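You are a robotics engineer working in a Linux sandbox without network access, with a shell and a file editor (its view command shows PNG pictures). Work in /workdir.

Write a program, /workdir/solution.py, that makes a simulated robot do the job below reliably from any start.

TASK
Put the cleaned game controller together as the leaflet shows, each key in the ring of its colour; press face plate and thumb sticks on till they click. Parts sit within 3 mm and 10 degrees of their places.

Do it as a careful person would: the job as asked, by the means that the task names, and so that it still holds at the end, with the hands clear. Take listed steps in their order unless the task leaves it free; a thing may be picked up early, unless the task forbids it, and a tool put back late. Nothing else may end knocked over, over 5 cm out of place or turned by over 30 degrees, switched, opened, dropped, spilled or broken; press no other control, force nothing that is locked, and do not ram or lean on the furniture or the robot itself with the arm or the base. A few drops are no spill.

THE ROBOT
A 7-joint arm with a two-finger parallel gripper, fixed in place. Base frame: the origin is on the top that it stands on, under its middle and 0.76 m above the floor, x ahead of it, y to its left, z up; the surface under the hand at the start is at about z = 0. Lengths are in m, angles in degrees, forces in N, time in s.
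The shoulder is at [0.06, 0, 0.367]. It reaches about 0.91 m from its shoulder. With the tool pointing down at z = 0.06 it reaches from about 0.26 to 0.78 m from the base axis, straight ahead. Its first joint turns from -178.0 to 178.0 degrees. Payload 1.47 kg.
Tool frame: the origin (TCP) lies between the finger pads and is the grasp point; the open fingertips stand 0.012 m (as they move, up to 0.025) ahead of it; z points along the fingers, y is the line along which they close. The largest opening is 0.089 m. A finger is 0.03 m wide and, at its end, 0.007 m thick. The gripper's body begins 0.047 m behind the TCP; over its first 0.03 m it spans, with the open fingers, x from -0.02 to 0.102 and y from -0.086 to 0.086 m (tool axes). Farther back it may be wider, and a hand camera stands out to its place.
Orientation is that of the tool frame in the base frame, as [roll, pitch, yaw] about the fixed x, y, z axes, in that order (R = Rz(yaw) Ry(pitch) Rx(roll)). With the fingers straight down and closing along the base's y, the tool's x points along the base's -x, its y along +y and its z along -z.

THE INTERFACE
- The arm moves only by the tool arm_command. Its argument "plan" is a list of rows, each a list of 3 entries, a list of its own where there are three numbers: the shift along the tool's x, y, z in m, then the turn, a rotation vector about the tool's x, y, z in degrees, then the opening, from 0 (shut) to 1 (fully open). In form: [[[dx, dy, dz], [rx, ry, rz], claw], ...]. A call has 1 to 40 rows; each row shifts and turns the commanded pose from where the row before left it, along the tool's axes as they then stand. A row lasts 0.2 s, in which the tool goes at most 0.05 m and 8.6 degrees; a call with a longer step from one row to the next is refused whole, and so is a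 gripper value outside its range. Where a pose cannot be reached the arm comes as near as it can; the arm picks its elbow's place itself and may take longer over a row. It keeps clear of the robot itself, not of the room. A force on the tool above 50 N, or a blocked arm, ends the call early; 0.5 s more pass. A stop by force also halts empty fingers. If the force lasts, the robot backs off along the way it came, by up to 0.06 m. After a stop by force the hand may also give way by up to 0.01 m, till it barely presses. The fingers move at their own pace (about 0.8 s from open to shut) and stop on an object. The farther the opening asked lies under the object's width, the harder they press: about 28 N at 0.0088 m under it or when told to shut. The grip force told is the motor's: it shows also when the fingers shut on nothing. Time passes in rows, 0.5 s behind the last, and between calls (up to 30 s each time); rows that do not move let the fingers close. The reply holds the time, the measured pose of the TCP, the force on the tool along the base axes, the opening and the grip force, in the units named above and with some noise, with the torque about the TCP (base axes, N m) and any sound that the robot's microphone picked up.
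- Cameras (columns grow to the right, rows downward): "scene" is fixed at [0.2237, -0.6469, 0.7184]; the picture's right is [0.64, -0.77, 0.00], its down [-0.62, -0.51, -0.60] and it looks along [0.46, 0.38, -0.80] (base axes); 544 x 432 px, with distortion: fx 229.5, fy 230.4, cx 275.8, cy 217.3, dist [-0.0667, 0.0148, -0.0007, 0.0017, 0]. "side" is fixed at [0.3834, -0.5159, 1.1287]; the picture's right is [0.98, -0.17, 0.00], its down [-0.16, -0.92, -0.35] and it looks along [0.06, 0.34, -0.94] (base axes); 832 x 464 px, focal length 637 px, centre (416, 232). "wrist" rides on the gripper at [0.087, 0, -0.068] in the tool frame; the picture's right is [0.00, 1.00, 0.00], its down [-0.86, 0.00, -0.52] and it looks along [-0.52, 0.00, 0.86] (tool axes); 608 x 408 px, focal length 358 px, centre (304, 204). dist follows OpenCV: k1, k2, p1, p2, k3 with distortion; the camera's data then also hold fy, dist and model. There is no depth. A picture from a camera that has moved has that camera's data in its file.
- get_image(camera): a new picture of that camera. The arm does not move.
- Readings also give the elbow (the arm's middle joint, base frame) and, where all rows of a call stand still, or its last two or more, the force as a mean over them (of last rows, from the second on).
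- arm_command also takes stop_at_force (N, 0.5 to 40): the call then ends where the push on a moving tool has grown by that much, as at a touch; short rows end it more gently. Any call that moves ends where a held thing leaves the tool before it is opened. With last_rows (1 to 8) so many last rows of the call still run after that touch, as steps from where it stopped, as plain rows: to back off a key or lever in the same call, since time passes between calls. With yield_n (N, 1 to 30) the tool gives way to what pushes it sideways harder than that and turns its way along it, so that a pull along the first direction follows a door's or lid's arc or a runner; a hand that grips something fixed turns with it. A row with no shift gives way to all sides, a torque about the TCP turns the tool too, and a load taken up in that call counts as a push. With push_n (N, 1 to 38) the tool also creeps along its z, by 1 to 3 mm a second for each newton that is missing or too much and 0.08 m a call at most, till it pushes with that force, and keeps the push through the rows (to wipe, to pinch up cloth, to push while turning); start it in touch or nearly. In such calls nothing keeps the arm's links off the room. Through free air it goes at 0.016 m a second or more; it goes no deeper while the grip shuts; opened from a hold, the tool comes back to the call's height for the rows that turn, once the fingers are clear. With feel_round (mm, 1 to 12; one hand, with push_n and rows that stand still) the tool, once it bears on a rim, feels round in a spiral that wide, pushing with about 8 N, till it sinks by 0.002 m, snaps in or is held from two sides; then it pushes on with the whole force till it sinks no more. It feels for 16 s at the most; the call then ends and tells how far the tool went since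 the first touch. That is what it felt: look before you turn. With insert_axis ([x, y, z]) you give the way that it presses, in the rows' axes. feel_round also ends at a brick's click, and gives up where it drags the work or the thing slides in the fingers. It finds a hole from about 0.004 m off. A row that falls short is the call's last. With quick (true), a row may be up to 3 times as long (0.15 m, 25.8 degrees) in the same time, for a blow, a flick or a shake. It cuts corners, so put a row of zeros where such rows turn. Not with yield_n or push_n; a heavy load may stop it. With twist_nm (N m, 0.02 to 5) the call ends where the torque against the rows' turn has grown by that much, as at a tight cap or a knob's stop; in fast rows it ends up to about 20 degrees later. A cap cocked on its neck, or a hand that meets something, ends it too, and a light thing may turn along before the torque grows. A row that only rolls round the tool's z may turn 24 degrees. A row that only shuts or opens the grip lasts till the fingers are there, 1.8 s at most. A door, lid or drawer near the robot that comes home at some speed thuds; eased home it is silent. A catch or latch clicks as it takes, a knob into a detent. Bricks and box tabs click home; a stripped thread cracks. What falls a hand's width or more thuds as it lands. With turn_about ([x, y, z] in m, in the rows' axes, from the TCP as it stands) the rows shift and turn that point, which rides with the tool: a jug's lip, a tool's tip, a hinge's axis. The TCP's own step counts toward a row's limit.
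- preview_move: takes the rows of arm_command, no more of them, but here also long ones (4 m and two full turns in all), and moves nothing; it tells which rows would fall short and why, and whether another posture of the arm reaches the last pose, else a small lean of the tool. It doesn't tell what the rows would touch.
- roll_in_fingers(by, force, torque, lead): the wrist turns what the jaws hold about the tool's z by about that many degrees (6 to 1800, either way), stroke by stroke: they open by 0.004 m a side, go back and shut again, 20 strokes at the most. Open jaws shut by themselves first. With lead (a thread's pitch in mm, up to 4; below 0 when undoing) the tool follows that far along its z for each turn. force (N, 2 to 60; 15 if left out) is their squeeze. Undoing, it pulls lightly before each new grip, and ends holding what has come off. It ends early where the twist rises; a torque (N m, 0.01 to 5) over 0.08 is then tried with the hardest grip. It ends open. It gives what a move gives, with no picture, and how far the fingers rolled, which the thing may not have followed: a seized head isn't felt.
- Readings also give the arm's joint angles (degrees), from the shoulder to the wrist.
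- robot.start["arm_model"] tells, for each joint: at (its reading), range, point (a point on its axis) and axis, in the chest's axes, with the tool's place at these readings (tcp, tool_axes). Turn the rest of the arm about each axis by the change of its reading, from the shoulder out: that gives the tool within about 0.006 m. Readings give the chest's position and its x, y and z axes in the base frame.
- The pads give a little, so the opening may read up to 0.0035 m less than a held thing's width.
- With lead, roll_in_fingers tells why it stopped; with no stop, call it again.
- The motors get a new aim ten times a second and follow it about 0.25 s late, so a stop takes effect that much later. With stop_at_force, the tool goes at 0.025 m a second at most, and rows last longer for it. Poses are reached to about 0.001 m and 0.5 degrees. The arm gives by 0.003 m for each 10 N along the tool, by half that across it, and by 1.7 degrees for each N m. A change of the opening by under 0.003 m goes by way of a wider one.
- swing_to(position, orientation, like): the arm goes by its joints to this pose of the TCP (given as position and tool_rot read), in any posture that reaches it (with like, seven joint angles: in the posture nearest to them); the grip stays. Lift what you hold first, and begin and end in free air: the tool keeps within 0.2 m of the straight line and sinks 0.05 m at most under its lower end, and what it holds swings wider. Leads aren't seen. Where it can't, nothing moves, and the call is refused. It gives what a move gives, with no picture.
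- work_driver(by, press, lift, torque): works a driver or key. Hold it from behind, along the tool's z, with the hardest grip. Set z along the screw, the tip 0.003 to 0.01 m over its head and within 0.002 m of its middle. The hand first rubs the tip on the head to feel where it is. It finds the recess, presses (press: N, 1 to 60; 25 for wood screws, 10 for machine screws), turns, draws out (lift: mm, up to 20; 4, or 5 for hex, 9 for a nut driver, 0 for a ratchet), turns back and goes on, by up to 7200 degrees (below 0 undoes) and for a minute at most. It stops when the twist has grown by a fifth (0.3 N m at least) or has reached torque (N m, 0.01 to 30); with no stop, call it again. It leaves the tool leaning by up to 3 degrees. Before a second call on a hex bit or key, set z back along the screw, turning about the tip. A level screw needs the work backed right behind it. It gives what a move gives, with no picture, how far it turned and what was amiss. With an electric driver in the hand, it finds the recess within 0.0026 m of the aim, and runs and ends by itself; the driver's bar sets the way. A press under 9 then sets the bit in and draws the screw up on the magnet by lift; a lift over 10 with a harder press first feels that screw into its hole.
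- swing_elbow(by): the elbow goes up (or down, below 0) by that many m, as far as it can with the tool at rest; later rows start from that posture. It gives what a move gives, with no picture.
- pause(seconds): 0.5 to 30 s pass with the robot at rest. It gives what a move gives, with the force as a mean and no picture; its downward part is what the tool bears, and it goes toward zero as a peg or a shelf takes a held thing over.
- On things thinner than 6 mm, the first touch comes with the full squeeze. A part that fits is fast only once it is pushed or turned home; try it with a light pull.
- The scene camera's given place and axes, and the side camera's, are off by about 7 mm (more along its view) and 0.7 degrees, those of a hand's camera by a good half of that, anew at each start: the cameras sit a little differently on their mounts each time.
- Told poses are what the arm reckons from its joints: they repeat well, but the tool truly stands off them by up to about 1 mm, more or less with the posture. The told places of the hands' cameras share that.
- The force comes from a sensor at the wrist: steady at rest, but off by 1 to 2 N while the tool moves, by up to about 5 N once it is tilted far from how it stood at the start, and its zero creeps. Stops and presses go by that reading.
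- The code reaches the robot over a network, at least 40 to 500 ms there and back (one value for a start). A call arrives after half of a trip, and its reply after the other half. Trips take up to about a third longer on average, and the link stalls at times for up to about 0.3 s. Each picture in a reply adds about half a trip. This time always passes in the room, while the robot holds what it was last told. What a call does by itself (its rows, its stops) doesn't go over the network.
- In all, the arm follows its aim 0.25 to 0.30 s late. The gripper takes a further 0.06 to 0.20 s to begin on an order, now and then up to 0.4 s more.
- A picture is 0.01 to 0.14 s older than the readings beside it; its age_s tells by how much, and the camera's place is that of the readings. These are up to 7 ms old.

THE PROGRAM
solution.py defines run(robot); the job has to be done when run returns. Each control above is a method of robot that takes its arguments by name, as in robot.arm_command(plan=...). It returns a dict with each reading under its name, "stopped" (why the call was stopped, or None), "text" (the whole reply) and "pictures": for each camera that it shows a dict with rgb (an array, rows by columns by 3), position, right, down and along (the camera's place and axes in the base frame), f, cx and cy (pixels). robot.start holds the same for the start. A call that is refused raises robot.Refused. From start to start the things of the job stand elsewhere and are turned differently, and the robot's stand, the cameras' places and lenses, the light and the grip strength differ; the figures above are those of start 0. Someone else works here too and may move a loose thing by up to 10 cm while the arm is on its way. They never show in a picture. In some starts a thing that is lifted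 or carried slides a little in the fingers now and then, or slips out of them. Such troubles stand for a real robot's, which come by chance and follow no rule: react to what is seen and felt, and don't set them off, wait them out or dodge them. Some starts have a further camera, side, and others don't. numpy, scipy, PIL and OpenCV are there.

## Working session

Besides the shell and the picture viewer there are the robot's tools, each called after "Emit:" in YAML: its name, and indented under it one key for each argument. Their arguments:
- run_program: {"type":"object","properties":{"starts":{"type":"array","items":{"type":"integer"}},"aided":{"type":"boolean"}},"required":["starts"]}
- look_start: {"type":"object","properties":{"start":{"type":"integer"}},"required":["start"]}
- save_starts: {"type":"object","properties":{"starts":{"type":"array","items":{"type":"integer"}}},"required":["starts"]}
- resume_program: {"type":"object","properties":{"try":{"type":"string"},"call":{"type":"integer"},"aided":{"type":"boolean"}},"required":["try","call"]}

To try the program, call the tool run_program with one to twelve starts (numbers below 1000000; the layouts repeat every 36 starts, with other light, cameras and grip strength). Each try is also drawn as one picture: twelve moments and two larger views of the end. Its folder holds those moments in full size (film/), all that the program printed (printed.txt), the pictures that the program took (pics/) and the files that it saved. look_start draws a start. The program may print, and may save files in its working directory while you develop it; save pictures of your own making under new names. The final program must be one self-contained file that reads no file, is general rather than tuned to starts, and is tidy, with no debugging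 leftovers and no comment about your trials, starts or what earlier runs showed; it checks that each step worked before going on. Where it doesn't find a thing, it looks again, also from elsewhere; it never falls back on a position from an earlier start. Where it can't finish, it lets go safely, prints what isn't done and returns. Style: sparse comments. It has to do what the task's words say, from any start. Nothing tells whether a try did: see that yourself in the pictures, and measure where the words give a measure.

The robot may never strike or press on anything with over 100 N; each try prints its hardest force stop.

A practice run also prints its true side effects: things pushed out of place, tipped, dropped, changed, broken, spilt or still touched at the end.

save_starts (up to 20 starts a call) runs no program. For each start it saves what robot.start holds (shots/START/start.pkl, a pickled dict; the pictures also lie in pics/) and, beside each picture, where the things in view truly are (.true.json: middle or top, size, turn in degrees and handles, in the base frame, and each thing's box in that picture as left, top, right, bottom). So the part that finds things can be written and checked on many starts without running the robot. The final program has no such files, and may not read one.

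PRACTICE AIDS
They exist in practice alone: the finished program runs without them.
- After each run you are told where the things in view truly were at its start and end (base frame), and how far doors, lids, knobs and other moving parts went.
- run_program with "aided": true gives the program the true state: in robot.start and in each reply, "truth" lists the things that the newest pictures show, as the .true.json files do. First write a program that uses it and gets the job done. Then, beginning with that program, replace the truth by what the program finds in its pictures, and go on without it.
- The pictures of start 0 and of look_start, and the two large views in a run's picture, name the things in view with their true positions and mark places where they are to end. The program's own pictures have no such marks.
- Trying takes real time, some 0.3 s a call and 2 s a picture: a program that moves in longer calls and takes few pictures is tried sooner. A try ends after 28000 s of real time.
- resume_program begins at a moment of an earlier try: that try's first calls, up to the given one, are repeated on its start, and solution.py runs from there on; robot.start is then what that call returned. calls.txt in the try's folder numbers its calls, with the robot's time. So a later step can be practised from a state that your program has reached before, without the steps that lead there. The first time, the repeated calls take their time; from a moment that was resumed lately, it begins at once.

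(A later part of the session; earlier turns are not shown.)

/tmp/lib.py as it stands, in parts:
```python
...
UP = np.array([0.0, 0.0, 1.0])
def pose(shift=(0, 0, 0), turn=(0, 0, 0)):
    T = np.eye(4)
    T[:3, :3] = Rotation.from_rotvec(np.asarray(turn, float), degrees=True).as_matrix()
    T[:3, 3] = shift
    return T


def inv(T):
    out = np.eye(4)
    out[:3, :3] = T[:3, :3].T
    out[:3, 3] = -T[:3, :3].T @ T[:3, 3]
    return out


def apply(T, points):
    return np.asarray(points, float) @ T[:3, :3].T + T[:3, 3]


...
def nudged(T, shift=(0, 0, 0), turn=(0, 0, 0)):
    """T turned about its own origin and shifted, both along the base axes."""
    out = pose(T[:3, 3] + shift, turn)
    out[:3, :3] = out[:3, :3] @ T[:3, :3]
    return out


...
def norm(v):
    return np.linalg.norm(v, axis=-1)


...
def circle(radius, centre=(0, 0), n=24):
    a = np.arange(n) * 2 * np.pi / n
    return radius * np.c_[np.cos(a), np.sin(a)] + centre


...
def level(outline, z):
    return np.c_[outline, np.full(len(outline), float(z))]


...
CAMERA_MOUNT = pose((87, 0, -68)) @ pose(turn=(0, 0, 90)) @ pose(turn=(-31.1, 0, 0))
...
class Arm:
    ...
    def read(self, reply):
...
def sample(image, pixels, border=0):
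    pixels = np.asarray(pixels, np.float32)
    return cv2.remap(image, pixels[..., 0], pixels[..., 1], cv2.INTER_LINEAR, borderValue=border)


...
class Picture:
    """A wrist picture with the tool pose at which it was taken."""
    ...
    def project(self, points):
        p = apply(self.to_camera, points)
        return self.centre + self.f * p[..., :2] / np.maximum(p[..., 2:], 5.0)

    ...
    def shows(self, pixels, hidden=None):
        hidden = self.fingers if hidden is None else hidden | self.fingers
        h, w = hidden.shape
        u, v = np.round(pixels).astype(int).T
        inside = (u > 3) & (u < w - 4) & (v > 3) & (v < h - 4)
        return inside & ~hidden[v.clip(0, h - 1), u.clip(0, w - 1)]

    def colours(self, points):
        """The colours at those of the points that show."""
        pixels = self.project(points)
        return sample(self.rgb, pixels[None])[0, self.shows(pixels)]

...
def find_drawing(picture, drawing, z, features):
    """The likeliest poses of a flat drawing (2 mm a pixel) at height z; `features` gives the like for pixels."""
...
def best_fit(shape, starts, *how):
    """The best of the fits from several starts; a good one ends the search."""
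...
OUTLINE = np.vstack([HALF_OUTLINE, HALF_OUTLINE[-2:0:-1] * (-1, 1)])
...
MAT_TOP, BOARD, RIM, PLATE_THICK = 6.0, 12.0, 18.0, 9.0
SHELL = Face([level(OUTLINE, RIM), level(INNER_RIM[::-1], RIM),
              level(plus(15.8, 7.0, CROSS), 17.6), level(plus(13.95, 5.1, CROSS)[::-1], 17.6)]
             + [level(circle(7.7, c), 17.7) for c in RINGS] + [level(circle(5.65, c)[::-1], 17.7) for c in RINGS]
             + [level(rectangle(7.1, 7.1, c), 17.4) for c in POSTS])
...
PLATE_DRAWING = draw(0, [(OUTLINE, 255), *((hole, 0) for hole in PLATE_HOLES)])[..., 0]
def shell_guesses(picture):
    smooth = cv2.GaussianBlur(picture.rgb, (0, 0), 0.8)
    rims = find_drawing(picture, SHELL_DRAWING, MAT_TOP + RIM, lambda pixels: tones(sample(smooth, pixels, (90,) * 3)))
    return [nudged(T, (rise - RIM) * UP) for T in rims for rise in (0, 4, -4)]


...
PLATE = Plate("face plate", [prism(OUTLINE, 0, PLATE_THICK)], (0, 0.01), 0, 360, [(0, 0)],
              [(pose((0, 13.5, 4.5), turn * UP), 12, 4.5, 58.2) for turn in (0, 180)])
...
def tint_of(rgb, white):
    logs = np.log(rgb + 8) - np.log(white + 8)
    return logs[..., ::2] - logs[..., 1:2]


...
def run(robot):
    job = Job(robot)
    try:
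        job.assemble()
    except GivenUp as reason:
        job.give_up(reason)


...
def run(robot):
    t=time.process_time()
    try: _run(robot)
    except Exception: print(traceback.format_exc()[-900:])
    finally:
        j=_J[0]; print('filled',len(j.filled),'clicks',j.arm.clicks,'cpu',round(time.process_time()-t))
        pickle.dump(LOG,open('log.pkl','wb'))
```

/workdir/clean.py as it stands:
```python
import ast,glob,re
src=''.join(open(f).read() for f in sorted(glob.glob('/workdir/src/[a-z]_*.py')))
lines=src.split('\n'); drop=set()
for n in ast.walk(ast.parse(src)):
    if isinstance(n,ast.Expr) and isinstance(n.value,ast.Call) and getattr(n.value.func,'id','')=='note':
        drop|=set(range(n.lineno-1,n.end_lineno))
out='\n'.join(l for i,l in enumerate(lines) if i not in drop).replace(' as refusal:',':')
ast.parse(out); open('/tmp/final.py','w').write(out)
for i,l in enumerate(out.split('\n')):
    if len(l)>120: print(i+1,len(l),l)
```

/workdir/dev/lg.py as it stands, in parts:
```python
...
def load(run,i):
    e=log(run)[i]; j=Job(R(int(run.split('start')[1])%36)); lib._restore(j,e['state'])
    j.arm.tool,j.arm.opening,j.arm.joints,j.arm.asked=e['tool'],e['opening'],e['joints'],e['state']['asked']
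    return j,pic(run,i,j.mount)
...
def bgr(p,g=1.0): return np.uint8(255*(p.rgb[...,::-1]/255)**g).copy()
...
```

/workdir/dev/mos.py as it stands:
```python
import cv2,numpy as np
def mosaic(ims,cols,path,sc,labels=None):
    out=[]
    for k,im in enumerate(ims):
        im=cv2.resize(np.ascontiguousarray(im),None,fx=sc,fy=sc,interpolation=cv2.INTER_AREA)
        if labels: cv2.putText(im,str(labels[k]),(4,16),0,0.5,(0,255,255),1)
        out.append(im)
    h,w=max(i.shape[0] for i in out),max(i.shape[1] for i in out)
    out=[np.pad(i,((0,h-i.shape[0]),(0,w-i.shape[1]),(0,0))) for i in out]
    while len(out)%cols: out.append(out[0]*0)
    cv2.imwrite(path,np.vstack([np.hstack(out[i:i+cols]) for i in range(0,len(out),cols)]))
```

```bash
cd /workdir && cat src/d_parts.py
```

```text
# ---------------------------------------------------------------- the loose parts

OVERTURN = pose(turn=(180, 0, 0))


def lathe(*profile):
    return np.vstack([level(circle(radius), z) for radius, z in profile])


def block(a, b, height):
    return np.vstack([level(rectangle(a - 1.2, b - 1.2), 0), prism(rectangle(a, b), 1.2, height)])


class Kind:
    """A sort of part: convex pieces, with the origin moved to their middle.

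    `tint` is its colour as log(red / green) and log(blue / green), `period` the turn after which it looks the same
    (0 if round), and `rests` the ways it can lie, each a roll about its axis and then a tilt, upright first.
    A grip is the pose of the patch between the pads, its half sizes along x and z, and the part's width there.
    """

    def __init__(self, name, pieces, tint, contrast, period, rests, grips, top=None):
        self.name, self.tint, self.contrast, self.period = name, np.array(tint), contrast, period
        self.half = max(p[:, 2].max() for p in pieces) / 2
        self.pieces = [p - self.half * UP for p in pieces]
        self.points = np.vstack(self.pieces)
        self.radius = norm(self.points).max()
        self.solid = np.vstack([skin(cv2.convexHull(np.float32(p[:, :2]))[:, 0], p[:, 2].min(), p[:, 2].max(), 3)
                                for p in self.pieces])
        self.top = None if top is None else along(level(top, self.half), 1.0)
        self.rests = [self.resting(*rest) for rest in rests]
        self.grips = [(nudged(patch, -self.half * UP), *sizes) for patch, *sizes in grips]
        self.likes = np.array([pose(turn=(0, 0, turn)) for turn in range(0, 360, period or 15)])

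    def grounded(self, T):
        """The pose, shifted so that the part stands on the origin's level, over it."""
        return nudged(T, -T[:3, 3] - (self.points @ T[2, :3]).min() * UP)

    def resting(self, roll, tilt):
        return self.grounded(pose(turn=(0, tilt, 0)) @ pose(turn=(0, 0, roll)))

    def headings(self, rest):
        return np.arange(0, 360, 15) if abs(rest[2, 2]) < 0.99 else np.arange(0, self.period or 1, 10)

    def edges(self, T, picture):
        """Points of the outline and of the top's rim, with their normals in the picture."""
        pieces = [apply(T, p) for p in self.pieces]
        hulls = [p[cv2.convexHull(np.float32(picture.project(p)), returnPoints=False)[:, 0]] for p in pieces]
        spacing = 0.7 * picture.f / norm(T[:3, 3] - picture.eye)
        loops = [along(hull, spacing, picture.project(hull)) for hull in hulls]
        if len(hulls) == 2:
            for k, other in enumerate(picture.project(hull) for hull in hulls[::-1]):
                outward = unit(np.roll(other, -1, 0) - other)[:, ::-1] * (1, -1)
                free = ((picture.project(loops[k][0])[:, None] - other) * outward).sum(2).max(1) > -0.05
                loops[k] = loops[k][0][free], loops[k][1][free]
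        if self.top and T[:3, 2] @ (picture.eye - apply(T, self.half * UP)) > 0:
            loops.append((apply(T, self.top[0]), self.top[1] @ T[:3, :3].T))
        points, tangents = (np.vstack(x) for x in zip(*loops))
        return points, picture.normals(points, tangents)

    @staticmethod
    def slope(colours):
        return norm(gaussian_filter1d(colours, 2, axis=1, order=1)) / 0.7

    def off_colour(self, tint):
        """How far colours are from this kind's, which glare may pale."""
        palest = 1 if norm(self.tint) < 0.3 else 0.9 if self.tint[1] > 0 else 0.45
        depth = np.clip(tint @ self.tint / norm(self.tint) ** 2, palest, 1.5)
        return norm(tint - depth[..., None] * self.tint)

    def righted(self, T, pictures):
        """The pose, turned over if the pictures show that the part is the other way up."""
        return T

    def in_hand(self, held, picture):
        """The pose in the tool's frame as the picture shows it, and whether it is sure enough to go on with."""
        starts = [picture.tool @ nudged(held, (slide, 0, 0)) for slide in (0, 3, -3, 6, -6)]
        seen, share = best_fit(self, starts, [picture], (4, 0.4, 4, 0.1, 2, 0.1), (6, 4, 3, 2, 1.5, 1.5), (),
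                               picture.tool[:3, :3])
        if share < 0.4:
            return held, False
        # One view tells little of a slide along its line of sight, so that part of it is left out.
        slid, sight = offset(held, inv(picture.tool) @ seen), unit(held[:3, 3] - CAMERA_MOUNT[:3, 3])
        across = (slid[:3] - (slid[:3] @ sight) * sight) * (1, 0, 1)
        note("in hand", np.r_[across[::2], slid[4], slid[:3] @ sight], share)
        return nudged(held, across, slid[3:]), norm(across) < 1.6 and slid[:3] @ sight < 4 and abs(slid[4]) < 9


class Battery(Kind):
    """The battery, whose top is told from its underside by the print."""

    def righted(self, T, pictures):
        grid = np.dstack(np.meshgrid(np.arange(-15, 15, 0.5), np.arange(-7, 7, 0.5), self.half))
        for side in (T, T @ OVERTURN):
            faces = [sample(p.rgb[..., 0], p.project(apply(side, grid))) + 8 for p in pictures
                     if side[:3, 2] @ unit(p.eye - side[:3, 3]) > 0.6]
            ink = [np.percentile(1 - f / cv2.morphologyEx(f, cv2.MORPH_CLOSE, np.ones((7, 7))), 96) for f in faces]
            if ink:
                return side if max(ink) > 0.17 else side @ OVERTURN
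        return T


class Plate(Kind):
    """The face plate, which is told by its top alone."""

    edges = PLATE_FACE.edges

    @staticmethod
    def slope(colours):
        return Face.slope(colours.min(2, keepdims=True))

    def in_hand(self, held, picture):
        slides = sorted(itertools.product((0, 4, -4, 8, -8), (0, 4, -4), (0, 6, -6, 12, -12)), key=norm)
        starts = [picture.tool @ nudged(held, (x, 0, z), (0, pitch, 0)) for x, z, pitch in slides]
        seen, share = best_fit(self, starts, [picture], (3, 0.2, 3, 0.15, 5, 0.3), (12, 9, 6, 4, 3, 2, 1.5, 1.5), (),
                               picture.tool[:3, :3])
        note("in hand", offset(held, inv(picture.tool) @ seen), share)
        return (inv(picture.tool) @ seen, True) if share > 0.6 else (held, False)


KEYS = [Kind(f"{colour} key", [lathe((4.2, 0), (5.4, 1.2), (5.4, 17.4), (3.6, 19.8), (1.0, 20.5))], tint, contrast, 0,
             [(0, 0), (0, 90)], [(pose(9.3 * UP), 0, 8.1, 10.8), (pose(10.25 * UP, (90, 0, 0)), 1, 1, 20.5)])
        for colour, tint, contrast in (("blue", (-0.36, 0.5), 0.28), ("red", (0.86, -0.09), 0.5),
                                       ("yellow", (0.17, -1.07), 0.5), ("green", (-0.64, -0.53), 0.5))]
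BATTERY = Battery("battery", [block(17.9, 9.9, 13)], (0.41, -0.84), 0.45, 180, [(0, 0), (90, 90), (0, 90)],
                  [(pose(7.1 * UP, 90 * UP), 9.9, 5.9, 35.8), (pose(7.1 * UP), 17.9, 5.9, 19.8)], rectangle(17.9, 9.9))
MOTOR = Kind("motor", [lathe((6.8, 0), (8, 1.2), (8, 11.8), (6.9, 13))], (-0.03, 0), 0.13, 0, [(0, 0), (0, 90)],
             [(pose(6.5 * UP), 0, 5.3, 16), (pose(6.5 * UP, (90, 0, 0)), 4.8, 4.8, 13)], circle(6.9))
CROSS_KEY = Kind("cross key", [block(13.2, 4.45, 20), block(4.45, 13.2, 20)], (-0.04, 0.1), 0.24, 90,
                 [(0, 0), (0, 90), (45, 90)],
                 [(pose(10.6 * UP), 4.45, 9.4, 26.4), (pose(10.6 * UP, 45 * UP), 6.2, 9.4, 25)], plus(13.2, 4.45))
STICK = Kind("thumb stick", [lathe((4.55, 0), (4.55, 17)), lathe((9.4, 17), (9.4, 24.2), (8.8, 24.9))], (-0.04, 0.1),
             0.24, 0, [(0, 0), (0, 90), (0, 74.5), (0, 180)],
             [(pose(20.6 * UP), 0, 3.6, 18.8), (pose(6 * UP), 0, 6, 9.1)])
PLATE = Plate("face plate", [prism(OUTLINE, 0, PLATE_THICK)], (0, 0.01), 0, 360, [(0, 0)],
              [(pose((0, 13.5, 4.5), turn * UP), 12, 4.5, 58.2) for turn in (0, 180)])
PLATE.solid = skin(OUTLINE, -PLATE.half, PLATE.half, 3)
KINDS = [*KEYS, BATTERY, MOTOR, CROSS_KEY, STICK]


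class Part:
    def __init__(self, kind, T, share, sure=False):
        self.kind, self.pose, self.share, self.sure = kind, T, share, sure
        self.centre = T[:3, 3]
        self.pieces = [apply(T, p) for p in kind.pieces]


def tint_of(rgb, white):
    logs = np.log(rgb + 8) - np.log(white + 8)
    return logs[..., ::2] - logs[..., 1:2]


def standing_out(picture, bench, covers):
    """How much each pixel differs from the bare rack, mat or bench top; nothing where these are covered."""
    size = picture.f / picture.eye[2]
    smooth = cv2.GaussianBlur(picture.rgb, (0, 0), 0.7 * size)
    rack, mat = (picture.mask([apply(bench, skin(*box, 30))]) for box in ((RACK, 0, RACK_TOP), (MAT, -MAT_TOP, 0)))
    holes = picture.mask([apply(bench, level(circle(6, c), RACK_TOP)) for c in RACK_HOLES])
    searched = ~picture.fingers & ~picture.mask(covers, 2) & in_the_open(bench, picture.ground(0))
    contrast = np.ones(mat.shape)
    for surface in (rack & ~holes, mat & (holes | ~rack), ~mat):
        if (surface & searched).any():
            alone = np.where((surface & searched)[..., None], smooth, np.median(smooth[surface & searched], 0))
            around = np.float32(cv2.medianBlur(np.uint8(alone), 2 * int(32 * size) + 1))
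            shade = np.abs(np.log((smooth[..., 1] + 8) / (around[..., 1] + 8)))
            differs = norm(tint_of(smooth, around)) + 0.3 * shade.clip(0, 0.5)
            contrast = np.where(cv2.dilate(np.uint8(surface), np.ones((5, 5))), np.minimum(contrast, differs), contrast)
    return contrast * searched


def spots(picture, contrast):
    """The middles of the patches that stand out and have edges on several sides."""
    size = picture.f / picture.eye[2]
    contrast = cv2.morphologyEx(np.float32(contrast), cv2.MORPH_OPEN, np.ones((int(4 * size),) * 2))
    contrast = cv2.GaussianBlur(contrast, (0, 0), 3 * size)
    any_way, one_way = (cv2.GaussianBlur(field, (0, 0), 7 * size) for field in (norm(picture.field), picture.field))
    edged = any_way - norm(one_way)
    peaks = (contrast == cv2.dilate(contrast, np.ones((int(12 * size),) * 2))) & (contrast > 0.06) & (edged > 0.05)
    return np.argwhere(peaks)[:, ::-1]


def doubled(normals):
    return np.c_[normals[:, 0] ** 2 - normals[:, 1] ** 2, 2 * normals.prod(1)]


def guesses(kind, rests, picture, pixel, floor, white):
    """For each rest, the pose near a pixel that best matches the picture's edges and colours."""
    cell = picture.f / norm(picture.on_level(pixel, floor) - picture.eye)
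    reach, half = int(10 + 0.5 * kind.radius), int(1.4 * kind.radius)
    steps = np.arange(-half - reach, half + reach + 1) * cell
    patch = sample(cv2.blur(picture.rgb, (int(cell / 2) * 2 + 1,) * 2), np.dstack(np.meshgrid(steps, steps)) + pixel)
    scene = np.float32(np.dstack([edge_field(patch), np.exp(-(kind.off_colour(tint_of(patch, white)) / 0.17) ** 2)]))
    for rest in rests:
        z, best = floor + rest[2, 3], []
        for heading in kind.headings(rest):
            T = nudged(rest, picture.on_level(pixel, z) - rest[:3, 3], (0, 0, heading))
            points, normals = kind.edges(T, picture)
            cells = np.round((picture.project(points) - pixel) / cell + half).astype(np.int32).clip(0, 2 * half)
            inside = cv2.fillConvexPoly(np.zeros((2 * half + 1,) * 2, np.float32), cv2.convexHull(cells), 1)
            stencil = inside[..., None] * np.float32([0, 0, 0.5]) / inside.sum()
            np.add.at(stencil[..., :2], (cells[:, 1], cells[:, 0]), doubled(normals) / len(cells))
            _, match, _, at = cv2.minMaxLoc(cv2.matchTemplate(scene, stencil, cv2.TM_CCORR))
            middle = picture.on_level(pixel + (np.array(at) - reach) * cell, z)
            best.append((match, kind, rest, nudged(T, middle - T[:3, 3])))
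        yield max(best, key=lambda b: b[0])


def support(kind, T, pictures):
    """How well the pictures' edges bear out a part's outline, up to 1."""
    votes = []
    for picture in pictures:
        points, normals = kind.edges(T, picture)
        pixels = picture.project(points)
        seen = picture.shows(pixels)
        if seen.mean() > 0.4:
            votes += list((sample(picture.field, pixels[None, seen])[0] * doubled(normals[seen])).sum(1))
    return np.mean(votes or [0])


def likeness(kind, T, pictures, white):
    """How well the pictures bear out a part's outline and colour, up to 1."""
    insides = [picture.mask([apply(T, 0.9 * p) for p in kind.pieces]) & (picture.contrast > 0) for picture in pictures]
    colours = np.vstack([picture.rgb[inside] for picture, inside in zip(pictures, insides)])
    if len(colours) < 30 or kind.off_colour(np.median(tint_of(colours, white), 0)) > 0.21:
        return 0.0
    contrast = np.median(np.concatenate([picture.contrast[inside] for picture, inside in zip(pictures, insides)]))
    return support(kind, T, pictures) * min(1, contrast / kind.contrast) ** 2


def uphill(bench, point, reach):
    """The way up the step near a point; zero on flat ground."""
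    ring = level(circle(reach, n=12), 0)
    levels = ground_at(bench, point + ring)
    return unit((levels - levels.min()) @ ring)


def likelier_way_round(part, known, bench):
    """The pose of a part; if it lies and its ends are alike, its top points as before, or else away from a step."""
    tops = [p.pose[:3, 2] for p in known if p.kind is part.kind and norm(p.centre - part.centre) < 8]
    top = tops[0] if tops else -uphill(bench, part.centre, 20)
    ambiguous = part.kind in (BATTERY, MOTOR, CROSS_KEY) and lean_of(part.pose) > 80
    return part.pose @ OVERTURN if ambiguous and part.pose[:3, 2] @ top < -0.5 else part.pose


def footings(kind, rest, T, eye, pictures, bench):
    """Fits a part seen from the eye at T: on each level near it, and leaning from one level to the other."""
    ring = level(circle(15, n=12), 0)
    levels = ground_at(bench, T[:3, 3] + ring)
    doubt = 0.06 * (rest is not kind.rests[0])

    def at(floor):
        return nudged(T, (T[:3, 3] - eye) * (floor + rest[2, 3] - T[2, 3]) / (T[2, 3] - eye[2]))

    for floor in np.unique(levels):
        fitted = fit(kind, at(floor), pictures, (3, 3, 0.4, 0.2, 0.2, 10))[0]
        if ground_at(bench, fitted[:3, 3] + ring / 6).max() == floor:
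            yield fitted, doubt
    if np.ptp(levels):
        leaning = nudged(at(levels.min() + 3), turn=16 * np.cross(uphill(bench, T[:3, 3], 15), UP))
        fitted = fit(kind, leaning, pictures, (3, 3, 2, 6, 6, 10))[0]
        if abs(lean_of(fitted) - lean_of(rest)) > 6:
            yield fitted, doubt + 0.04


def recognise(pictures, bench, white, covers, wanted=lambda point: True, known=()):
    """The parts that the pictures show, the surest first; those known from before have a head start."""
    found, tried = [], []
    for picture in pictures:
        picture.contrast = standing_out(picture, bench, covers)
    for part in known:
        fitted = fit(part.kind, part.pose, pictures, (3, 3, 0.4, 0.2, 0.2, 10))[0]
        found.append(Part(part.kind, fitted, likeness(part.kind, fitted, pictures, white) + 0.03))
    for picture in pictures:
        smooth = cv2.blur(picture.rgb, (5, 5))
        for pixel in spots(picture, picture.contrast):
            point, tint = picture.on_level(pixel, 14), tint_of(smooth[pixel[1], pixel[0]], white)
            options = [guess for kind in KINDS if wanted(point) and kind.off_colour(tint) < 0.28
                       for guess in guesses(kind, kind.rests, picture, pixel, ground_at(bench, point), white)]
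            for match, kind, rest, T in options:
                if match < 0.45 or any(r is rest and norm(offset(U, T)[:3]) < 1.5 for r, U in tried) \
                        or likeness(kind, T, [picture], white) < 0.15:
                    continue
                tried.append((rest, T))
                found += [Part(kind, fitted, likeness(kind, fitted, pictures, white) - doubt)
                          for fitted, doubt in footings(kind, rest, T, picture.eye, pictures, bench)]
    parts, taken = [], False
    for part in sorted((p for p in found if p.share > 0.25), key=lambda p: -p.share):
        area = np.array([picture.mask(part.pieces) for picture in pictures])
        if (area & taken).sum() < 0.4 * area.sum():
            parts.append(part)
            taken = taken | area
    return parts


def plate_in(picture, bench, white):
    """The face plate in a picture, whether flat on the ground or askew on something, or None."""
    tints = tint_of(cv2.GaussianBlur(picture.rgb, (0, 0), 1), white)
    whiteness = np.float32(np.exp(-(norm(tints) / 0.12) ** 2) * ~picture.fingers)

    def plausible(T):
        face = picture.project(apply(T, PLATE.solid[PLATE.solid[:, 2] == PLATE.half]))
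        return (picture.shows(picture.project(PLATE.edges(T, picture)[0])).mean() > 0.6
                and sample(whiteness, face[None])[0, picture.shows(face)].mean() > 0.55)

    def outlines(z):
        tops = find_drawing(picture, PLATE_DRAWING, z, lambda pixels: sample(whiteness, pixels).clip(0.1))
        return list(filter(plausible, (nudged(T, -PLATE.half * UP) for T in tops)))

    def grounded(T):
        z = ground_at(bench, apply(T, PLATE.points)).max() + PLATE.half
        return nudged(T, picture.on_level(picture.project(T[:3, 3]), z) - T[:3, 3])

    flat = [grounded(T) for T in outlines(MAT_TOP / 2 + PLATE_THICK)]
    T, share = best_fit(PLATE, flat, [picture], (9, 9, 0.5, 0.3, 0.3, 4), (6, 4, 3, 2, 1.5, 1.5))
    if share < 0.85:
        tilted = [T @ pose(turn=(*lean, 0)) for z in (20, 42) for T in outlines(z)[:4]
                  for lean in ((0, 0), (0, 9), (0, -9), (12, 0), (-12, 0))]
        askew = best_fit(PLATE, tilted, [picture], (15, 15, 15, 9, 9, 9), (12, 9, 6, 4, 3, 2, 1.5, 1.5))
        T, share = askew if askew[1] > share + 0.05 else (T, share)
    note("plate", *([apply(inv(bench), T[:3, 3]), lean_of(T), share, plausible(T)] if share else []))
    return Part(PLATE, T, share) if share > 0.55 and plausible(T) else None


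def difference(picture, earlier, z):
    """How much each pixel differs from an earlier picture of things at about the height z."""
    aligned = sample(earlier.rgb, earlier.project(picture.ground(z)))
    now, then = (np.log(cv2.GaussianBlur(rgb, (0, 0), 1) + 15) for rgb in (picture.rgb, aligned))
    seen = ~picture.fingers & ~earlier.fingers
    differs = now - then - np.median((now - then)[seen], 0)
    return np.float32(norm(differs - differs.mean(2, keepdims=True)) + 0.5 * np.abs(differs.mean(2))) * seen


def changes(picture, differs, z):
    """The points at height z where patches of a picture differ, the plainest first."""
    size = picture.f / (picture.eye[2] - z)
    differs = cv2.morphologyEx(differs, cv2.MORPH_OPEN, np.ones((int(3.5 * size),) * 2))
    differs = cv2.GaussianBlur(differs, (0, 0), 4 * size)
    peaks = (differs == cv2.dilate(differs, np.ones((int(24 * size),) * 2))) & (differs > 0.09)
    note("changes", np.sort(differs[peaks])[::-1] * 100)
    return picture.ground(z)[peaks][np.argsort(-differs[peaks])]


def sunk_in_board(kind, T):
    """Whether a part at this pose in the shell would reach through the board; two kinds have hollows in it."""
    inside = cv2.pointPolygonTest(np.float32(INNER_RIM), tuple(T[:2, 3]), True) > 4
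    return inside and kind not in (BATTERY, MOTOR) and apply(T, kind.points)[:, 2].min() < BOARD - 4


def tumbled(kind, pictures, eye, point, white):
    """The likeliest pose of a part that lies anyhow near the line of sight from the eye through the point, or None."""
    rests = [kind.resting(roll, tilt) for tilt in range(0, 181 if kind is STICK or kind in KEYS else 91, 18)
             for roll in np.arange(0, (kind.period if tilt else 0) or 1, 22.5)]
    found, sight = [], unit(point - eye)
    for picture in pictures:
        options = guesses(kind, rests, picture, picture.project(point), point[2] - 6, white)
        rays = [[nudged(T, step * unit(T[:3, 3] - picture.eye)) for step in range(-16, 17, 2)]
                for *_, T in sorted(options, key=lambda option: -option[0])]
        rays = [[T for T in ray if norm(np.cross(T[:3, 3] - point, sight)) < kind.radius + 2] for ray in rays]
        for ray in list(filter(None, rays))[:6]:
            T = fit(kind, max(ray, key=lambda U: support(kind, U, pictures)), pictures, (3, 3, 3, 12, 12, 12))[0]
            found.append(Part(kind, kind.righted(T, pictures), likeness(kind, T, pictures, white), True))
    return max(found, key=lambda part: part.share, default=None)
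```

```bash
cd /workdir && python clean.py && cp /tmp/final.py dev/final_v2.py && cp /tmp/final.py solution.py && rm -rf /tmp/src_v8 && cp -r src /tmp/src_v8 && python -c "import solution" && rm -rf __pycache__ && md5sum solution.py
```

```text
d17b692406026f89129d25aa36d19f56  solution.py
```

Emit:
run_program:
  starts: [400,401,402,403,404,405,406,407,408,409,410,411]

```text
start 400: the program ran to its end; ended at 826 s after 462 calls; force stops 0; side effects: none; picture: runs/070_start400/film.png
truly, at the start (base frame, m): rumble motor middle [0.605, -0.39, 0.007], turned -76.0 degrees; rumble motor middle [0.629, -0.222, 0.013], turned 116.0 degrees; orange battery middle [0.661, -0.244, 0.013], turned 45.0 degrees; yellow push key middle [0.68, -0.162, 0.016], turned -6.0 degrees; red push key middle [0.443, 0.102, 0.016], turned -123.0 degrees; green push key middle [0.673, -0.34, 0.01], turned 149.0 degrees; blue push key middle [0.616, -0.251, 0.016], turned -43.0 degrees; cross key middle [0.718, -0.213, 0.016], turned -68.0 degrees; face plate middle [0.362, 0.047, 0.011], turned -45.0 degrees; thumb stick middle [0.549, -0.322, 0.012], turned -3.0 degrees; thumb stick middle [0.631, -0.336, 0.012], turned 131.0 degrees; controller shell middle [0.491, -0.082, 0.022], turned -45.0 degrees; blue work mat middle [0.495, -0.078, 0.008], turned -45.0 degrees
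truly, at the end (base frame, m): 
truly, parts that move: right bench drawer slides from 0 (shut) to 310 (open) mm: 0 at the start, 0 to 0 on the way, 0 at the end; kitchen scale tare button slides from 0 (shut) to 2 (open) mm: -0 at the start, -0 to -0 on the way, -0 at the end; left bench drawer slides from 0 (shut) to 310 (open) mm: 0 at the start, 0 to 0 on the way, 0 at the end

start 401: the program ran to its end; ended at 665 s after 326 calls; force stops 0; side effects: none; picture: runs/070_start401/film.png
truly, at the start (base frame, m): 
truly, at the end (base frame, m): 
truly, parts that move: right bench drawer slides from 0 (shut) to 310 (open) mm: 0 at the start, 0 to 0 on the way, 0 at the end; kitchen scale tare button slides from 0 (shut) to 2 (open) mm: -0 at the start, -0 to -0 on the way, -0 at the end

start 402: the program ran to its end; ended at 657 s after 334 calls; force stops 0; side effects: none; picture: runs/070_start402/film.png
truly, at the start (base frame, m): rumble motor middle [0.52, -0.102, 0.013], turned -45.0 degrees; rumble motor middle [0.602, -0.296, 0.007], turned 147.0 degrees; orange battery middle [0.335, -0.143, 0.007], turned 59.0 degrees; yellow push key middle [0.573, -0.254, 0.01], turned 146.0 degrees; red push key middle [0.504, -0.208, 0.016], turned 155.0 degrees; green push key middle [0.327, -0.265, 0.01], turned 66.0 degrees; blue push key middle [0.494, -0.168, 0.016], turned -45.0 degrees; cross key middle [0.642, -0.109, 0.016], turned 120.0 degrees; face plate middle [0.307, 0.103, 0.011], turned -135.0 degrees; thumb stick middle [0.562, -0.06, 0.018], turned -45.0 degrees; thumb stick middle [0.581, -0.13, 0.018], turned 161.0 degrees
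truly, at the end (base frame, m): 
truly, parts that move: right bench drawer slides from 0 (shut) to 310 (open) mm: 0 at the start, 0 to 0 on the way, 0 at the end; kitchen scale tare button slides from 0 (shut) to 2 (open) mm: -0 at the start, -0 to -0 on the way, -0 at the end; left bench drawer slides from 0 (shut) to 310 (open) mm: 0 at the start, 0 to 0 on the way, 0 at the end

start 403: the program ran to its end; ended at 990 s after 519 calls; force stops 0; side effects: none; picture: runs/070_start403/film.png
truly, at the start (base frame, m): rumble motor middle [0.264, -0.061, 0.013], turned -155.0 degrees; rumble motor middle [0.509, -0.336, 0.008], turned -45.0 degrees; orange battery middle [0.591, -0.205, 0.013], turned 1.0 degrees; yellow push key middle [0.475, -0.301, 0.01], turned 8.0 degrees; red push key middle [0.594, -0.362, 0.01], turned -83.0 degrees; green push key middle [0.417, -0.41, 0.01], turned -49.0 degrees; blue push key middle [0.628, -0.178, 0.016], turned -62.0 degrees; cross key middle [0.372, -0.305, 0.01], turned -8.0 degrees; face plate middle [0.291, 0.046, 0.011], turned -45.0 degrees; thumb stick middle [0.562, -0.131, 0.018], turned -45.0 degrees; thumb stick middle [0.57, -0.292, 0.018], turned -176.0 degrees
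truly, at the end (base frame, m): rumble motor middle [0.355, -0.059, 0.017], turned -156.0 degrees; rumble motor middle [0.443, -0.147, 0.017], turned -179.0 degrees; orange battery middle [0.437, -0.065, 0.017], turned -45.0 degrees; yellow push key middle [0.478, -0.095, 0.028], turned 171.0 degrees; red push key middle [0.478, -0.114, 0.028], turned -9.0 degrees; green push key middle [0.459, -0.114, 0.028], turned -19.0 degrees; blue push key middle [0.459, -0.095, 0.028], turned -3.0 degrees; cross key middle [0.397, -0.033, 0.028], turned -135.0 degrees; face plate middle [0.419, -0.083, 0.029], turned -45.0 degrees; thumb stick middle [0.405, -0.07, 0.036], turned -107.0 degrees; thumb stick middle [0.432, -0.097, 0.036], turned -161.0 degrees; controller shell middle [0.419, -0.083, 0.022], turned -45.0 degrees; blue work mat middle [0.424, -0.078, 0.008], turned -45.0 degrees; kitchen scale tare button middle [0.748, -0.182, 0.019], slid to -0.0 (shut 0.0, open 0.002); measuring jug middle [0.587, 0.092, 0.073], turned -35.0 degrees; kitchen scale middle [0.768, -0.082, 0.009], turned -44.0 degrees
truly, parts that move: kitchen scale tare button slides from 0 (shut) to 2 (open) mm: -0 at the start, -0 to -0 on the way, -0 at the end

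start 404: the program ran to its end; ended at 592 s after 317 calls; force stops 0; side effects: none; picture: runs/070_start404/film.png
truly, at the start (base frame, m): 
truly, at the end (base frame, m): 
truly, parts that move: right bench drawer slides from 0 (shut) to 310 (open) mm: 0 at the start, 0 to 0 on the way, 0 at the end; kitchen scale tare button slides from 0 (shut) to 2 (open) mm: -0 at the start, -0 to -0 on the way, -0 at the end; left bench drawer slides from 0 (shut) to 310 (open) mm: 0 at the start, 0 to 0 on the way, 0 at the end

start 405: the program ran to its end; ended at 657 s after 379 calls; force stops 0; side effects: none; picture: runs/070_start405/film.png
truly, at the start (base frame, m): 
truly, at the end (base frame, m): 
truly, parts that move: right bench drawer slides from 0 (shut) to 310 (open) mm: 0 at the start, 0 to 0 on the way, 0 at the end; kitchen scale tare button slides from 0 (shut) to 2 (open) mm: -0 at the start, -0 to -0 on the way, -0 at the end; left bench drawer slides from 0 (shut) to 310 (open) mm: 0 at the start, 0 to 0 on the way, 0 at the end

start 406: the program ran to its end; ended at 781 s after 410 calls; force stops 0; side effects: none; picture: runs/070_start406/film.png
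truly, at the start (base frame, m): 
truly, at the end (base frame, m): 
truly, parts that move: right bench drawer slides from 0 (shut) to 310 (open) mm: 0 at the start, 0 to 0 on the way, 0 at the end; kitchen scale tare button slides from 0 (shut) to 2 (open) mm: -0 at the start, -0 to -0 on the way, -0 at the end

start 407: the program ran to its end; ended at 731 s after 399 calls; force stops 0; side effects: none; picture: runs/070_start407/film.png
truly, at the start (base frame, m): rumble motor middle [0.5, -0.249, 0.009], turned -149.0 degrees; rumble motor middle [0.275, -0.161, 0.007], turned 118.0 degrees; orange battery middle [0.555, -0.138, 0.013], turned 45.0 degrees; yellow push key middle [0.617, -0.057, 0.016], turned -160.0 degrees; red push key middle [0.324, -0.124, 0.01], turned 60.0 degrees; green push key middle [0.345, -0.204, 0.01], turned -82.0 degrees; blue push key middle [0.466, -0.221, 0.01], turned -25.0 degrees; cross key middle [0.599, -0.094, 0.016], turned -45.0 degrees; face plate middle [0.258, 0.201, 0.011], turned 39.0 degrees; thumb stick middle [0.469, -0.308, 0.012], turned 71.0 degrees; thumb stick middle [0.562, -0.06, 0.018], turned -45.0 degrees; controller shell middle [0.384, 0.024, 0.022], turned -45.0 degrees; blue work mat middle [0.389, 0.028, 0.008], turned -45.0 degrees
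truly, at the end (base frame, m): 
truly, parts that move: kitchen scale tare button slides from 0 (shut) to 2 (open) mm: -0 at the start, -0 to -0 on the way, -0 at the end; left bench drawer slides from 0 (shut) to 310 (open) mm: 0 at the start, 0 to 0 on the way, 0 at the end

start 408: the program ran to its end; ended at 746 s after 414 calls; force stops 0; side effects: none; picture: runs/070_start408/film.png
truly, at the start (base frame, m): rumble motor middle [0.396, -0.307, 0.007], turned 85.0 degrees; rumble motor middle [0.211, -0.204, 0.007], turned 77.0 degrees; orange battery middle [0.259, -0.263, 0.007], turned -38.0 degrees; yellow push key middle [0.481, -0.274, 0.01], turned 125.0 degrees; red push key middle [0.273, -0.182, 0.01], turned 85.0 degrees; green push key middle [0.556, -0.078, 0.016], turned 73.0 degrees; blue push key middle [0.425, -0.256, 0.006], turned -48.0 degrees; cross key middle [0.533, -0.182, 0.016], turned -169.0 degrees; face plate middle [0.212, 0.164, 0.011], turned -132.0 degrees; thumb stick middle [0.497, -0.146, 0.018], turned -59.0 degrees; thumb stick middle [0.526, -0.297, 0.012], turned 62.0 degrees; controller shell middle [0.349, -0.011, 0.022], turned -45.0 degrees; blue work mat middle [0.354, -0.007, 0.008], turned -45.0 degrees; measuring jug middle [0.516, 0.163, 0.073], turned -35.0 degrees; kitchen scale tare button middle [0.675, -0.11, 0.019], slid to -0.0 (shut 0.0, open 0.002); kitchen scale middle [0.697, -0.01, 0.009], turned -45.0 degrees
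truly, at the end (base frame, m): 
truly, parts that move: kitchen scale tare button slides from 0 (shut) to 2 (open) mm: -0 at the start, -0 to -0 on the way, -0 at the end; right bench drawer slides from 0 (shut) to 310 (open) mm: 0 at the start, 0 to 0 on the way, 0 at the end; left bench drawer slides from 0 (shut) to 310 (open) mm: 0 at the start, 0 to 0 on the way, 0 at the end

start 409: the program ran to its end; ended at 665 s after 349 calls; force stops 0; side effects: none; picture: runs/070_start409/film.png
truly, at the start (base frame, m): 
truly, at the end (base frame, m): rumble motor middle [0.318, -0.024, 0.017], turned 36.0 degrees; rumble motor middle [0.407, -0.11, 0.017], turned -135.0 degrees; orange battery middle [0.401, -0.028, 0.017], turned 136.0 degrees; yellow push key middle [0.442, -0.057, 0.028], turned -25.0 degrees; red push key middle [0.442, -0.077, 0.028], turned -109.0 degrees; green push key middle [0.423, -0.077, 0.028], turned -88.0 degrees; blue push key middle [0.423, -0.058, 0.028], turned -112.0 degrees; cross key middle [0.36, 0.002, 0.028], turned 136.0 degrees; face plate middle [0.383, -0.046, 0.029], turned -44.0 degrees; thumb stick middle [0.396, -0.06, 0.036], turned 106.0 degrees; thumb stick middle [0.369, -0.034, 0.036], turned -131.0 degrees; controller shell middle [0.383, -0.046, 0.022], turned -44.0 degrees; blue work mat middle [0.389, -0.042, 0.008], turned -45.0 degrees; measuring jug middle [0.552, 0.127, 0.073], turned -35.0 degrees; kitchen scale tare button middle [0.71, -0.146, 0.019], slid to -0.0 (shut 0.0, open 0.002); kitchen scale middle [0.732, -0.046, 0.009], turned -45.0 degrees
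truly, parts that move: left bench drawer slides from 0 (shut) to 310 (open) mm: 0 at the start, 0 to 0 on the way, 0 at the end; kitchen scale tare button slides from 0 (shut) to 2 (open) mm: -0 at the start, -0 to -0 on the way, -0 at the end

start 410: the program ran to its end; ended at 804 s after 404 calls; force stops 0; side effects: none; picture: runs/070_start410/film.png
truly, at the start (base frame, m): 
truly, at the end (base frame, m): rumble motor middle [0.356, 0.01, 0.017], turned -49.0 degrees; rumble motor middle [0.443, -0.078, 0.017], turned 124.0 degrees; orange battery middle [0.438, 0.004, 0.017], turned -45.0 degrees; yellow push key middle [0.478, -0.026, 0.028], turned 70.0 degrees; red push key middle [0.478, -0.045, 0.028], turned 153.0 degrees; green push key middle [0.459, -0.045, 0.028], turned -29.0 degrees; blue push key middle [0.459, -0.026, 0.028], turned -97.0 degrees; cross key middle [0.399, 0.036, 0.028], turned -45.0 degrees; face plate middle [0.42, -0.013, 0.029], turned -46.0 degrees; thumb stick middle [0.433, -0.027, 0.036], turned -63.0 degrees; thumb stick middle [0.406, 0.0, 0.036], turned 74.0 degrees; controller shell middle [0.42, -0.013, 0.022], turned -45.0 degrees; blue work mat middle [0.424, -0.007, 0.008], turned -45.0 degrees; measuring jug middle [0.587, 0.163, 0.073], turned -35.0 degrees; kitchen scale tare button middle [0.745, -0.11, 0.019], slid to -0.0 (shut 0.0, open 0.002); kitchen scale middle [0.767, -0.01, 0.009], turned -45.0 degrees
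truly, parts that move: kitchen scale tare button slides from 0 (shut) to 2 (open) mm: -0 at the start, -0 to -0 on the way, -0 at the end

start 411: the program ran to its end; ended at 759 s after 403 calls; force stops 0; side effects: none; picture: runs/070_start411/film.png
truly, at the start (base frame, m): rumble motor middle [0.66, 0.345, 0.013], turned -153.0 degrees; rumble motor middle [0.644, 0.393, 0.013], turned 48.0 degrees; orange battery middle [0.64, 0.295, 0.013], turned 90.0 degrees; yellow push key middle [0.629, 0.351, 0.016], turned -145.0 degrees; red push key middle [0.737, 0.207, 0.01], turned 11.0 degrees; green push key middle [0.498, 0.1, 0.01], turned 133.0 degrees; blue push key middle [0.443, 0.096, 0.01], turned -178.0 degrees; cross key middle [0.585, 0.048, 0.01], turned -157.0 degrees; face plate middle [0.24, 0.317, 0.011], turned 88.0 degrees; thumb stick middle [0.653, 0.143, 0.012], turned -142.0 degrees; thumb stick middle [0.59, 0.355, 0.018], turned 0.0 degrees
truly, at the end (base frame, m): 
truly, parts that move: kitchen scale tare button slides from 0 (shut) to 2 (open) mm: -0 at the start, -0 to -0 on the way, -0 at the end; right bench drawer slides from 0 (shut) to 310 (open) mm: 0 at the start, 0 to 0 on the way, 0 at the end; left bench drawer slides from 0 (shut) to 310 (open) mm: 0 at the start, 0 to 0 on the way, 0 at the end
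```

```bash
cd /workdir && for d in runs/070_*; do echo "$d: [$(cat $d/printed.txt | head -5)] $(ls $d/pics | grep -c wrist.png) pics; last: $(ls $d/pics | grep wrist.png | tail -3 | tr '\n' ' ')"; done; ls runs/070_start400 runs/070_start400/film; cat dev/picmos.py; cat runs/070_start400/pics/$(ls runs/070_start400/pics | grep wrist.json | tail -1)
```

```text
runs/070_start400: [] 118 pics; last: 511_wrist.png 513_wrist.png 515_wrist.png 
runs/070_start401: [] 83 pics; last: 367_wrist.png 369_wrist.png 371_wrist.png 
runs/070_start402: [] 88 pics; last: 378_wrist.png 380_wrist.png 382_wrist.png 
runs/070_start403: [] 130 pics; last: 569_wrist.png 571_wrist.png 573_wrist.png 
runs/070_start404: [] 82 pics; last: 358_wrist.png 360_wrist.png 362_wrist.png 
runs/070_start405: [] 99 pics; last: 421_wrist.png 423_wrist.png 425_wrist.png 
runs/070_start406: [] 102 pics; last: 456_wrist.png 458_wrist.png 460_wrist.png 
runs/070_start407: [] 98 pics; last: 443_wrist.png 445_wrist.png 447_wrist.png 
runs/070_start408: [] 102 pics; last: 455_wrist.png 457_wrist.png 459_wrist.png 
runs/070_start409: [] 89 pics; last: 390_wrist.png 393_wrist.png 396_wrist.png 
runs/070_start410: [] 95 pics; last: 450_wrist.png 452_wrist.png 454_wrist.png 
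runs/070_start411: [] 96 pics; last: 445_wrist.png 447_wrist.png 449_wrist.png 
runs/070_start400:
calls.txt
film
film.png
pics
printed.txt
solution.py

runs/070_start400/film:
00_0s.png
01_38s.png
02_71s.png
03_106s.png
04_150s.png
05_213s.png
06_266s.png
07_370s.png
08_512s.png
09_665s.png
10_739s.png
11_826s.png
import sys,cv2,numpy as np
run,cols,sc=sys.argv[1],int(sys.argv[2]),float(sys.argv[3])
ims=[]
for n in sys.argv[4:]:
    im=cv2.resize(cv2.imread(f'/workdir/runs/{run}/pics/{int(n):03d}_wrist.png'),None,fx=sc,fy=sc,interpolation=cv2.INTER_AREA)
    cv2.putText(im,n,(4,16),0,0.55,(0,255,255),2); ims.append(im)
while len(ims)%cols: ims.append(ims[0]*0)
cv2.imwrite('/tmp/m.png',np.vstack([np.hstack(ims[i:i+cols]) for i in range(0,len(ims),cols)]))
{"position": [0.5738, -0.162, 0.3211], "right": [-0.2081, -0.9781, 0.0002], "down": [-0.9781, 0.2081, 0.0013], "along": [-0.0013, 0.0001, -1.0], "f": 358.4, "cx": 304.0, "cy": 204.0, "age_s": 0.043}
```

View /workdir/runs/070_start400/film.png

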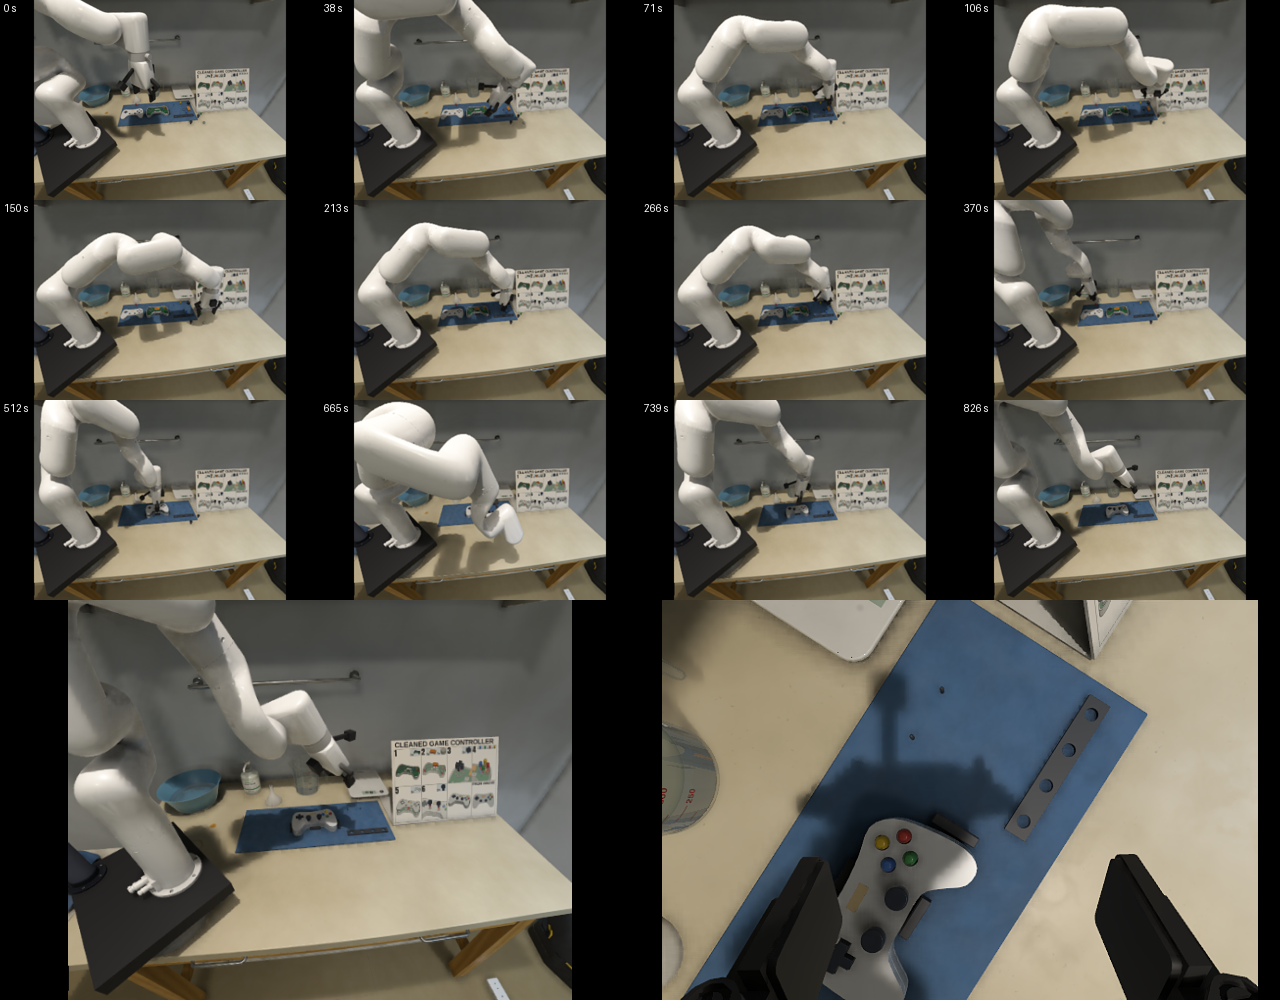

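```bash
cd /workdir && tail -22 runs/070_start400/calls.txt | cut -c1-220; grep -c -i "snap\|click" runs/070_*/calls.txt | tr '\n' ' '; cat dev/t_end.py
```

```text
440 792.4 s get_image
441 794.3 s arm_command
442 796.6 s arm_command
443 799.7 s arm_command
444 802.3 s arm_command
445 804.9 s arm_command
446 807.6 s arm_command
447 810.2 s arm_command
448 812.5 s arm_command
449 814.3 s arm_command
450 815.5 s arm_command
451 816.8 s swing_to
452 818.1 s swing_to
453 819.9 s arm_command
454 820.0 s get_image
455 821.4 s swing_to
456 822.7 s swing_to
457 822.8 s get_image
458 824.1 s swing_to
459 824.2 s get_image
460 825.9 s swing_to
461 826.0 s get_image
runs/070_start400/calls.txt:0 runs/070_start401/calls.txt:0 runs/070_start402/calls.txt:0 runs/070_start403/calls.txt:0 runs/070_start404/calls.txt:0 runs/070_start405/calls.txt:0 runs/070_start406/calls.txt:0 runs/070_start407/calls.txt:0 runs/070_start408/calls.txt:0 runs/070_start409/calls.txt:0 runs/070_start410/calls.txt:0 runs/070_start411/calls.txt:0 from lg import *
import lg
ims,ls=[],[]
for d in sorted(sum((glob.glob('/workdir/runs/'+a+'*') for a in sys.argv[1:]),[])):
    run=d.split('/')[-1]; n=len(log(run)); j,p=load(run,n-2)
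    c=p.project(apply(j.shell,(0,0,25))); x=p.project(apply(j.shell,(10,0,25)))-c
    A=cv2.getRotationMatrix2D(tuple(map(float,c)),np.degrees(np.arctan2(x[1],x[0])),21/norm(x)); A[:,2]+=(190,125)-c
    ims.append(cv2.warpAffine(bgr(p,0.7),A,(380,250),flags=cv2.INTER_CUBIC)); ls.append(run); lg._c.clear()
mosaic(ims,4,'/tmp/m.png',1,ls)
```

```bash
cd /workdir/dev && cat > t_clean.py <<'E'
from lg import *
import json
lib.note=lambda *a:None
def P(f):
    d=json.load(open(f[:-3]+'json')); d['rgb']=cv2.imread(f)[...,::-1]
    C=pose(np.array(d['position'])*1000); C[:3,:3]=Rotation.from_matrix(np.array([d['right'],d['down'],d['along']]).T).as_matrix()
    return Picture(d,C@inv(CAMERA_MOUNT),88.8,CAMERA_MOUNT)
def rect(p,T):
    c=p.project(T[:3,3]); x=p.project(apply(T,(10,0,0)))-c
    A=cv2.getRotationMatrix2D(tuple(map(float,c)),np.degrees(np.arctan2(x[1],x[0])),18/norm(x)); A[:,2]+=(160,110)-c
    return cv2.warpAffine(bgr(p,0.7),A,(320,220),flags=cv2.INTER_CUBIC)
ims,ls=[],[]
for d in sorted(sum((glob.glob('/workdir/runs/'+a+'*') for a in sys.argv[1:]),[])):
    fs=sorted(glob.glob(d+'/pics/*_wrist.png'),key=lambda f:int(f.split('/')[-1].split('_')[0])); run=d.split('/')[-1]
    p=P(fs[-2]); w=np.float32(np.exp(-(norm(tint_of(cv2.GaussianBlur(p.rgb,(0,0),1),np.ones(3)*150))/0.25)**2)*~p.fingers)
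    tops=find_drawing(p,PLATE_DRAWING,33,lambda px:sample(w,px).clip(0.1))
    T,s=best_fit(PLATE,[nudged(T,-4.5*UP) for T in tops],[p],(15,15,15,3,3,9),(9,6,4,3,2,1.5,1.5))
    end=rect(p,T); S0=nudged(T,-22.5*UP); opened=None; at=None
    for f in fs[-12::-1]:
        q=P(f)
        if not 185<norm(q.eye-apply(S0,RIM*UP))<260 or not q.shows(q.project(apply(S0,level(OUTLINE,RIM)))).mean()>0.9: continue
        S,share=best_fit(SHELL,shell_guesses(q)[:9],[q],(20,20,20,5,5,5),(8,6,4,3,2,1.5,1.5))
        if share>0.62 and np.median(q.colours(apply(S,level(circle(3,(-30,10)),12)))@(-1,1,0))>8: opened=rect(q,nudged(S,RIM*UP)); at=f.split('/')[-1]; break
    print(run,round(s,2),at,repr(open(d+'/printed.txt').read()[:200]),flush=True)
    ims+=[opened if opened is not None else end*0,end]; ls+=[run[-3:]+' open',run[-3:]+' end']
mosaic(ims,4,'/tmp/m.png',1,ls)
E
time python t_clean.py 070
```

```text
070_start400 0.86 325_wrist.png ''
070_start401 0.8 273_wrist.png ''
070_start402 0.86 293_wrist.png ''
070_start403 0.89 482_wrist.png ''
070_start404 0.85 269_wrist.png ''
070_start405 0.86 295_wrist.png ''
070_start406 0.86 361_wrist.png ''
070_start407 0.86 310_wrist.png ''
070_start408 0.84 355_wrist.png ''
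070_start409 0.86 307_wrist.png ''
070_start410 0.86 369_wrist.png ''
070_start411 0.87 338_wrist.png ''
real	0m57.963s
user	0m57.023s
sys	0m0.511s
```

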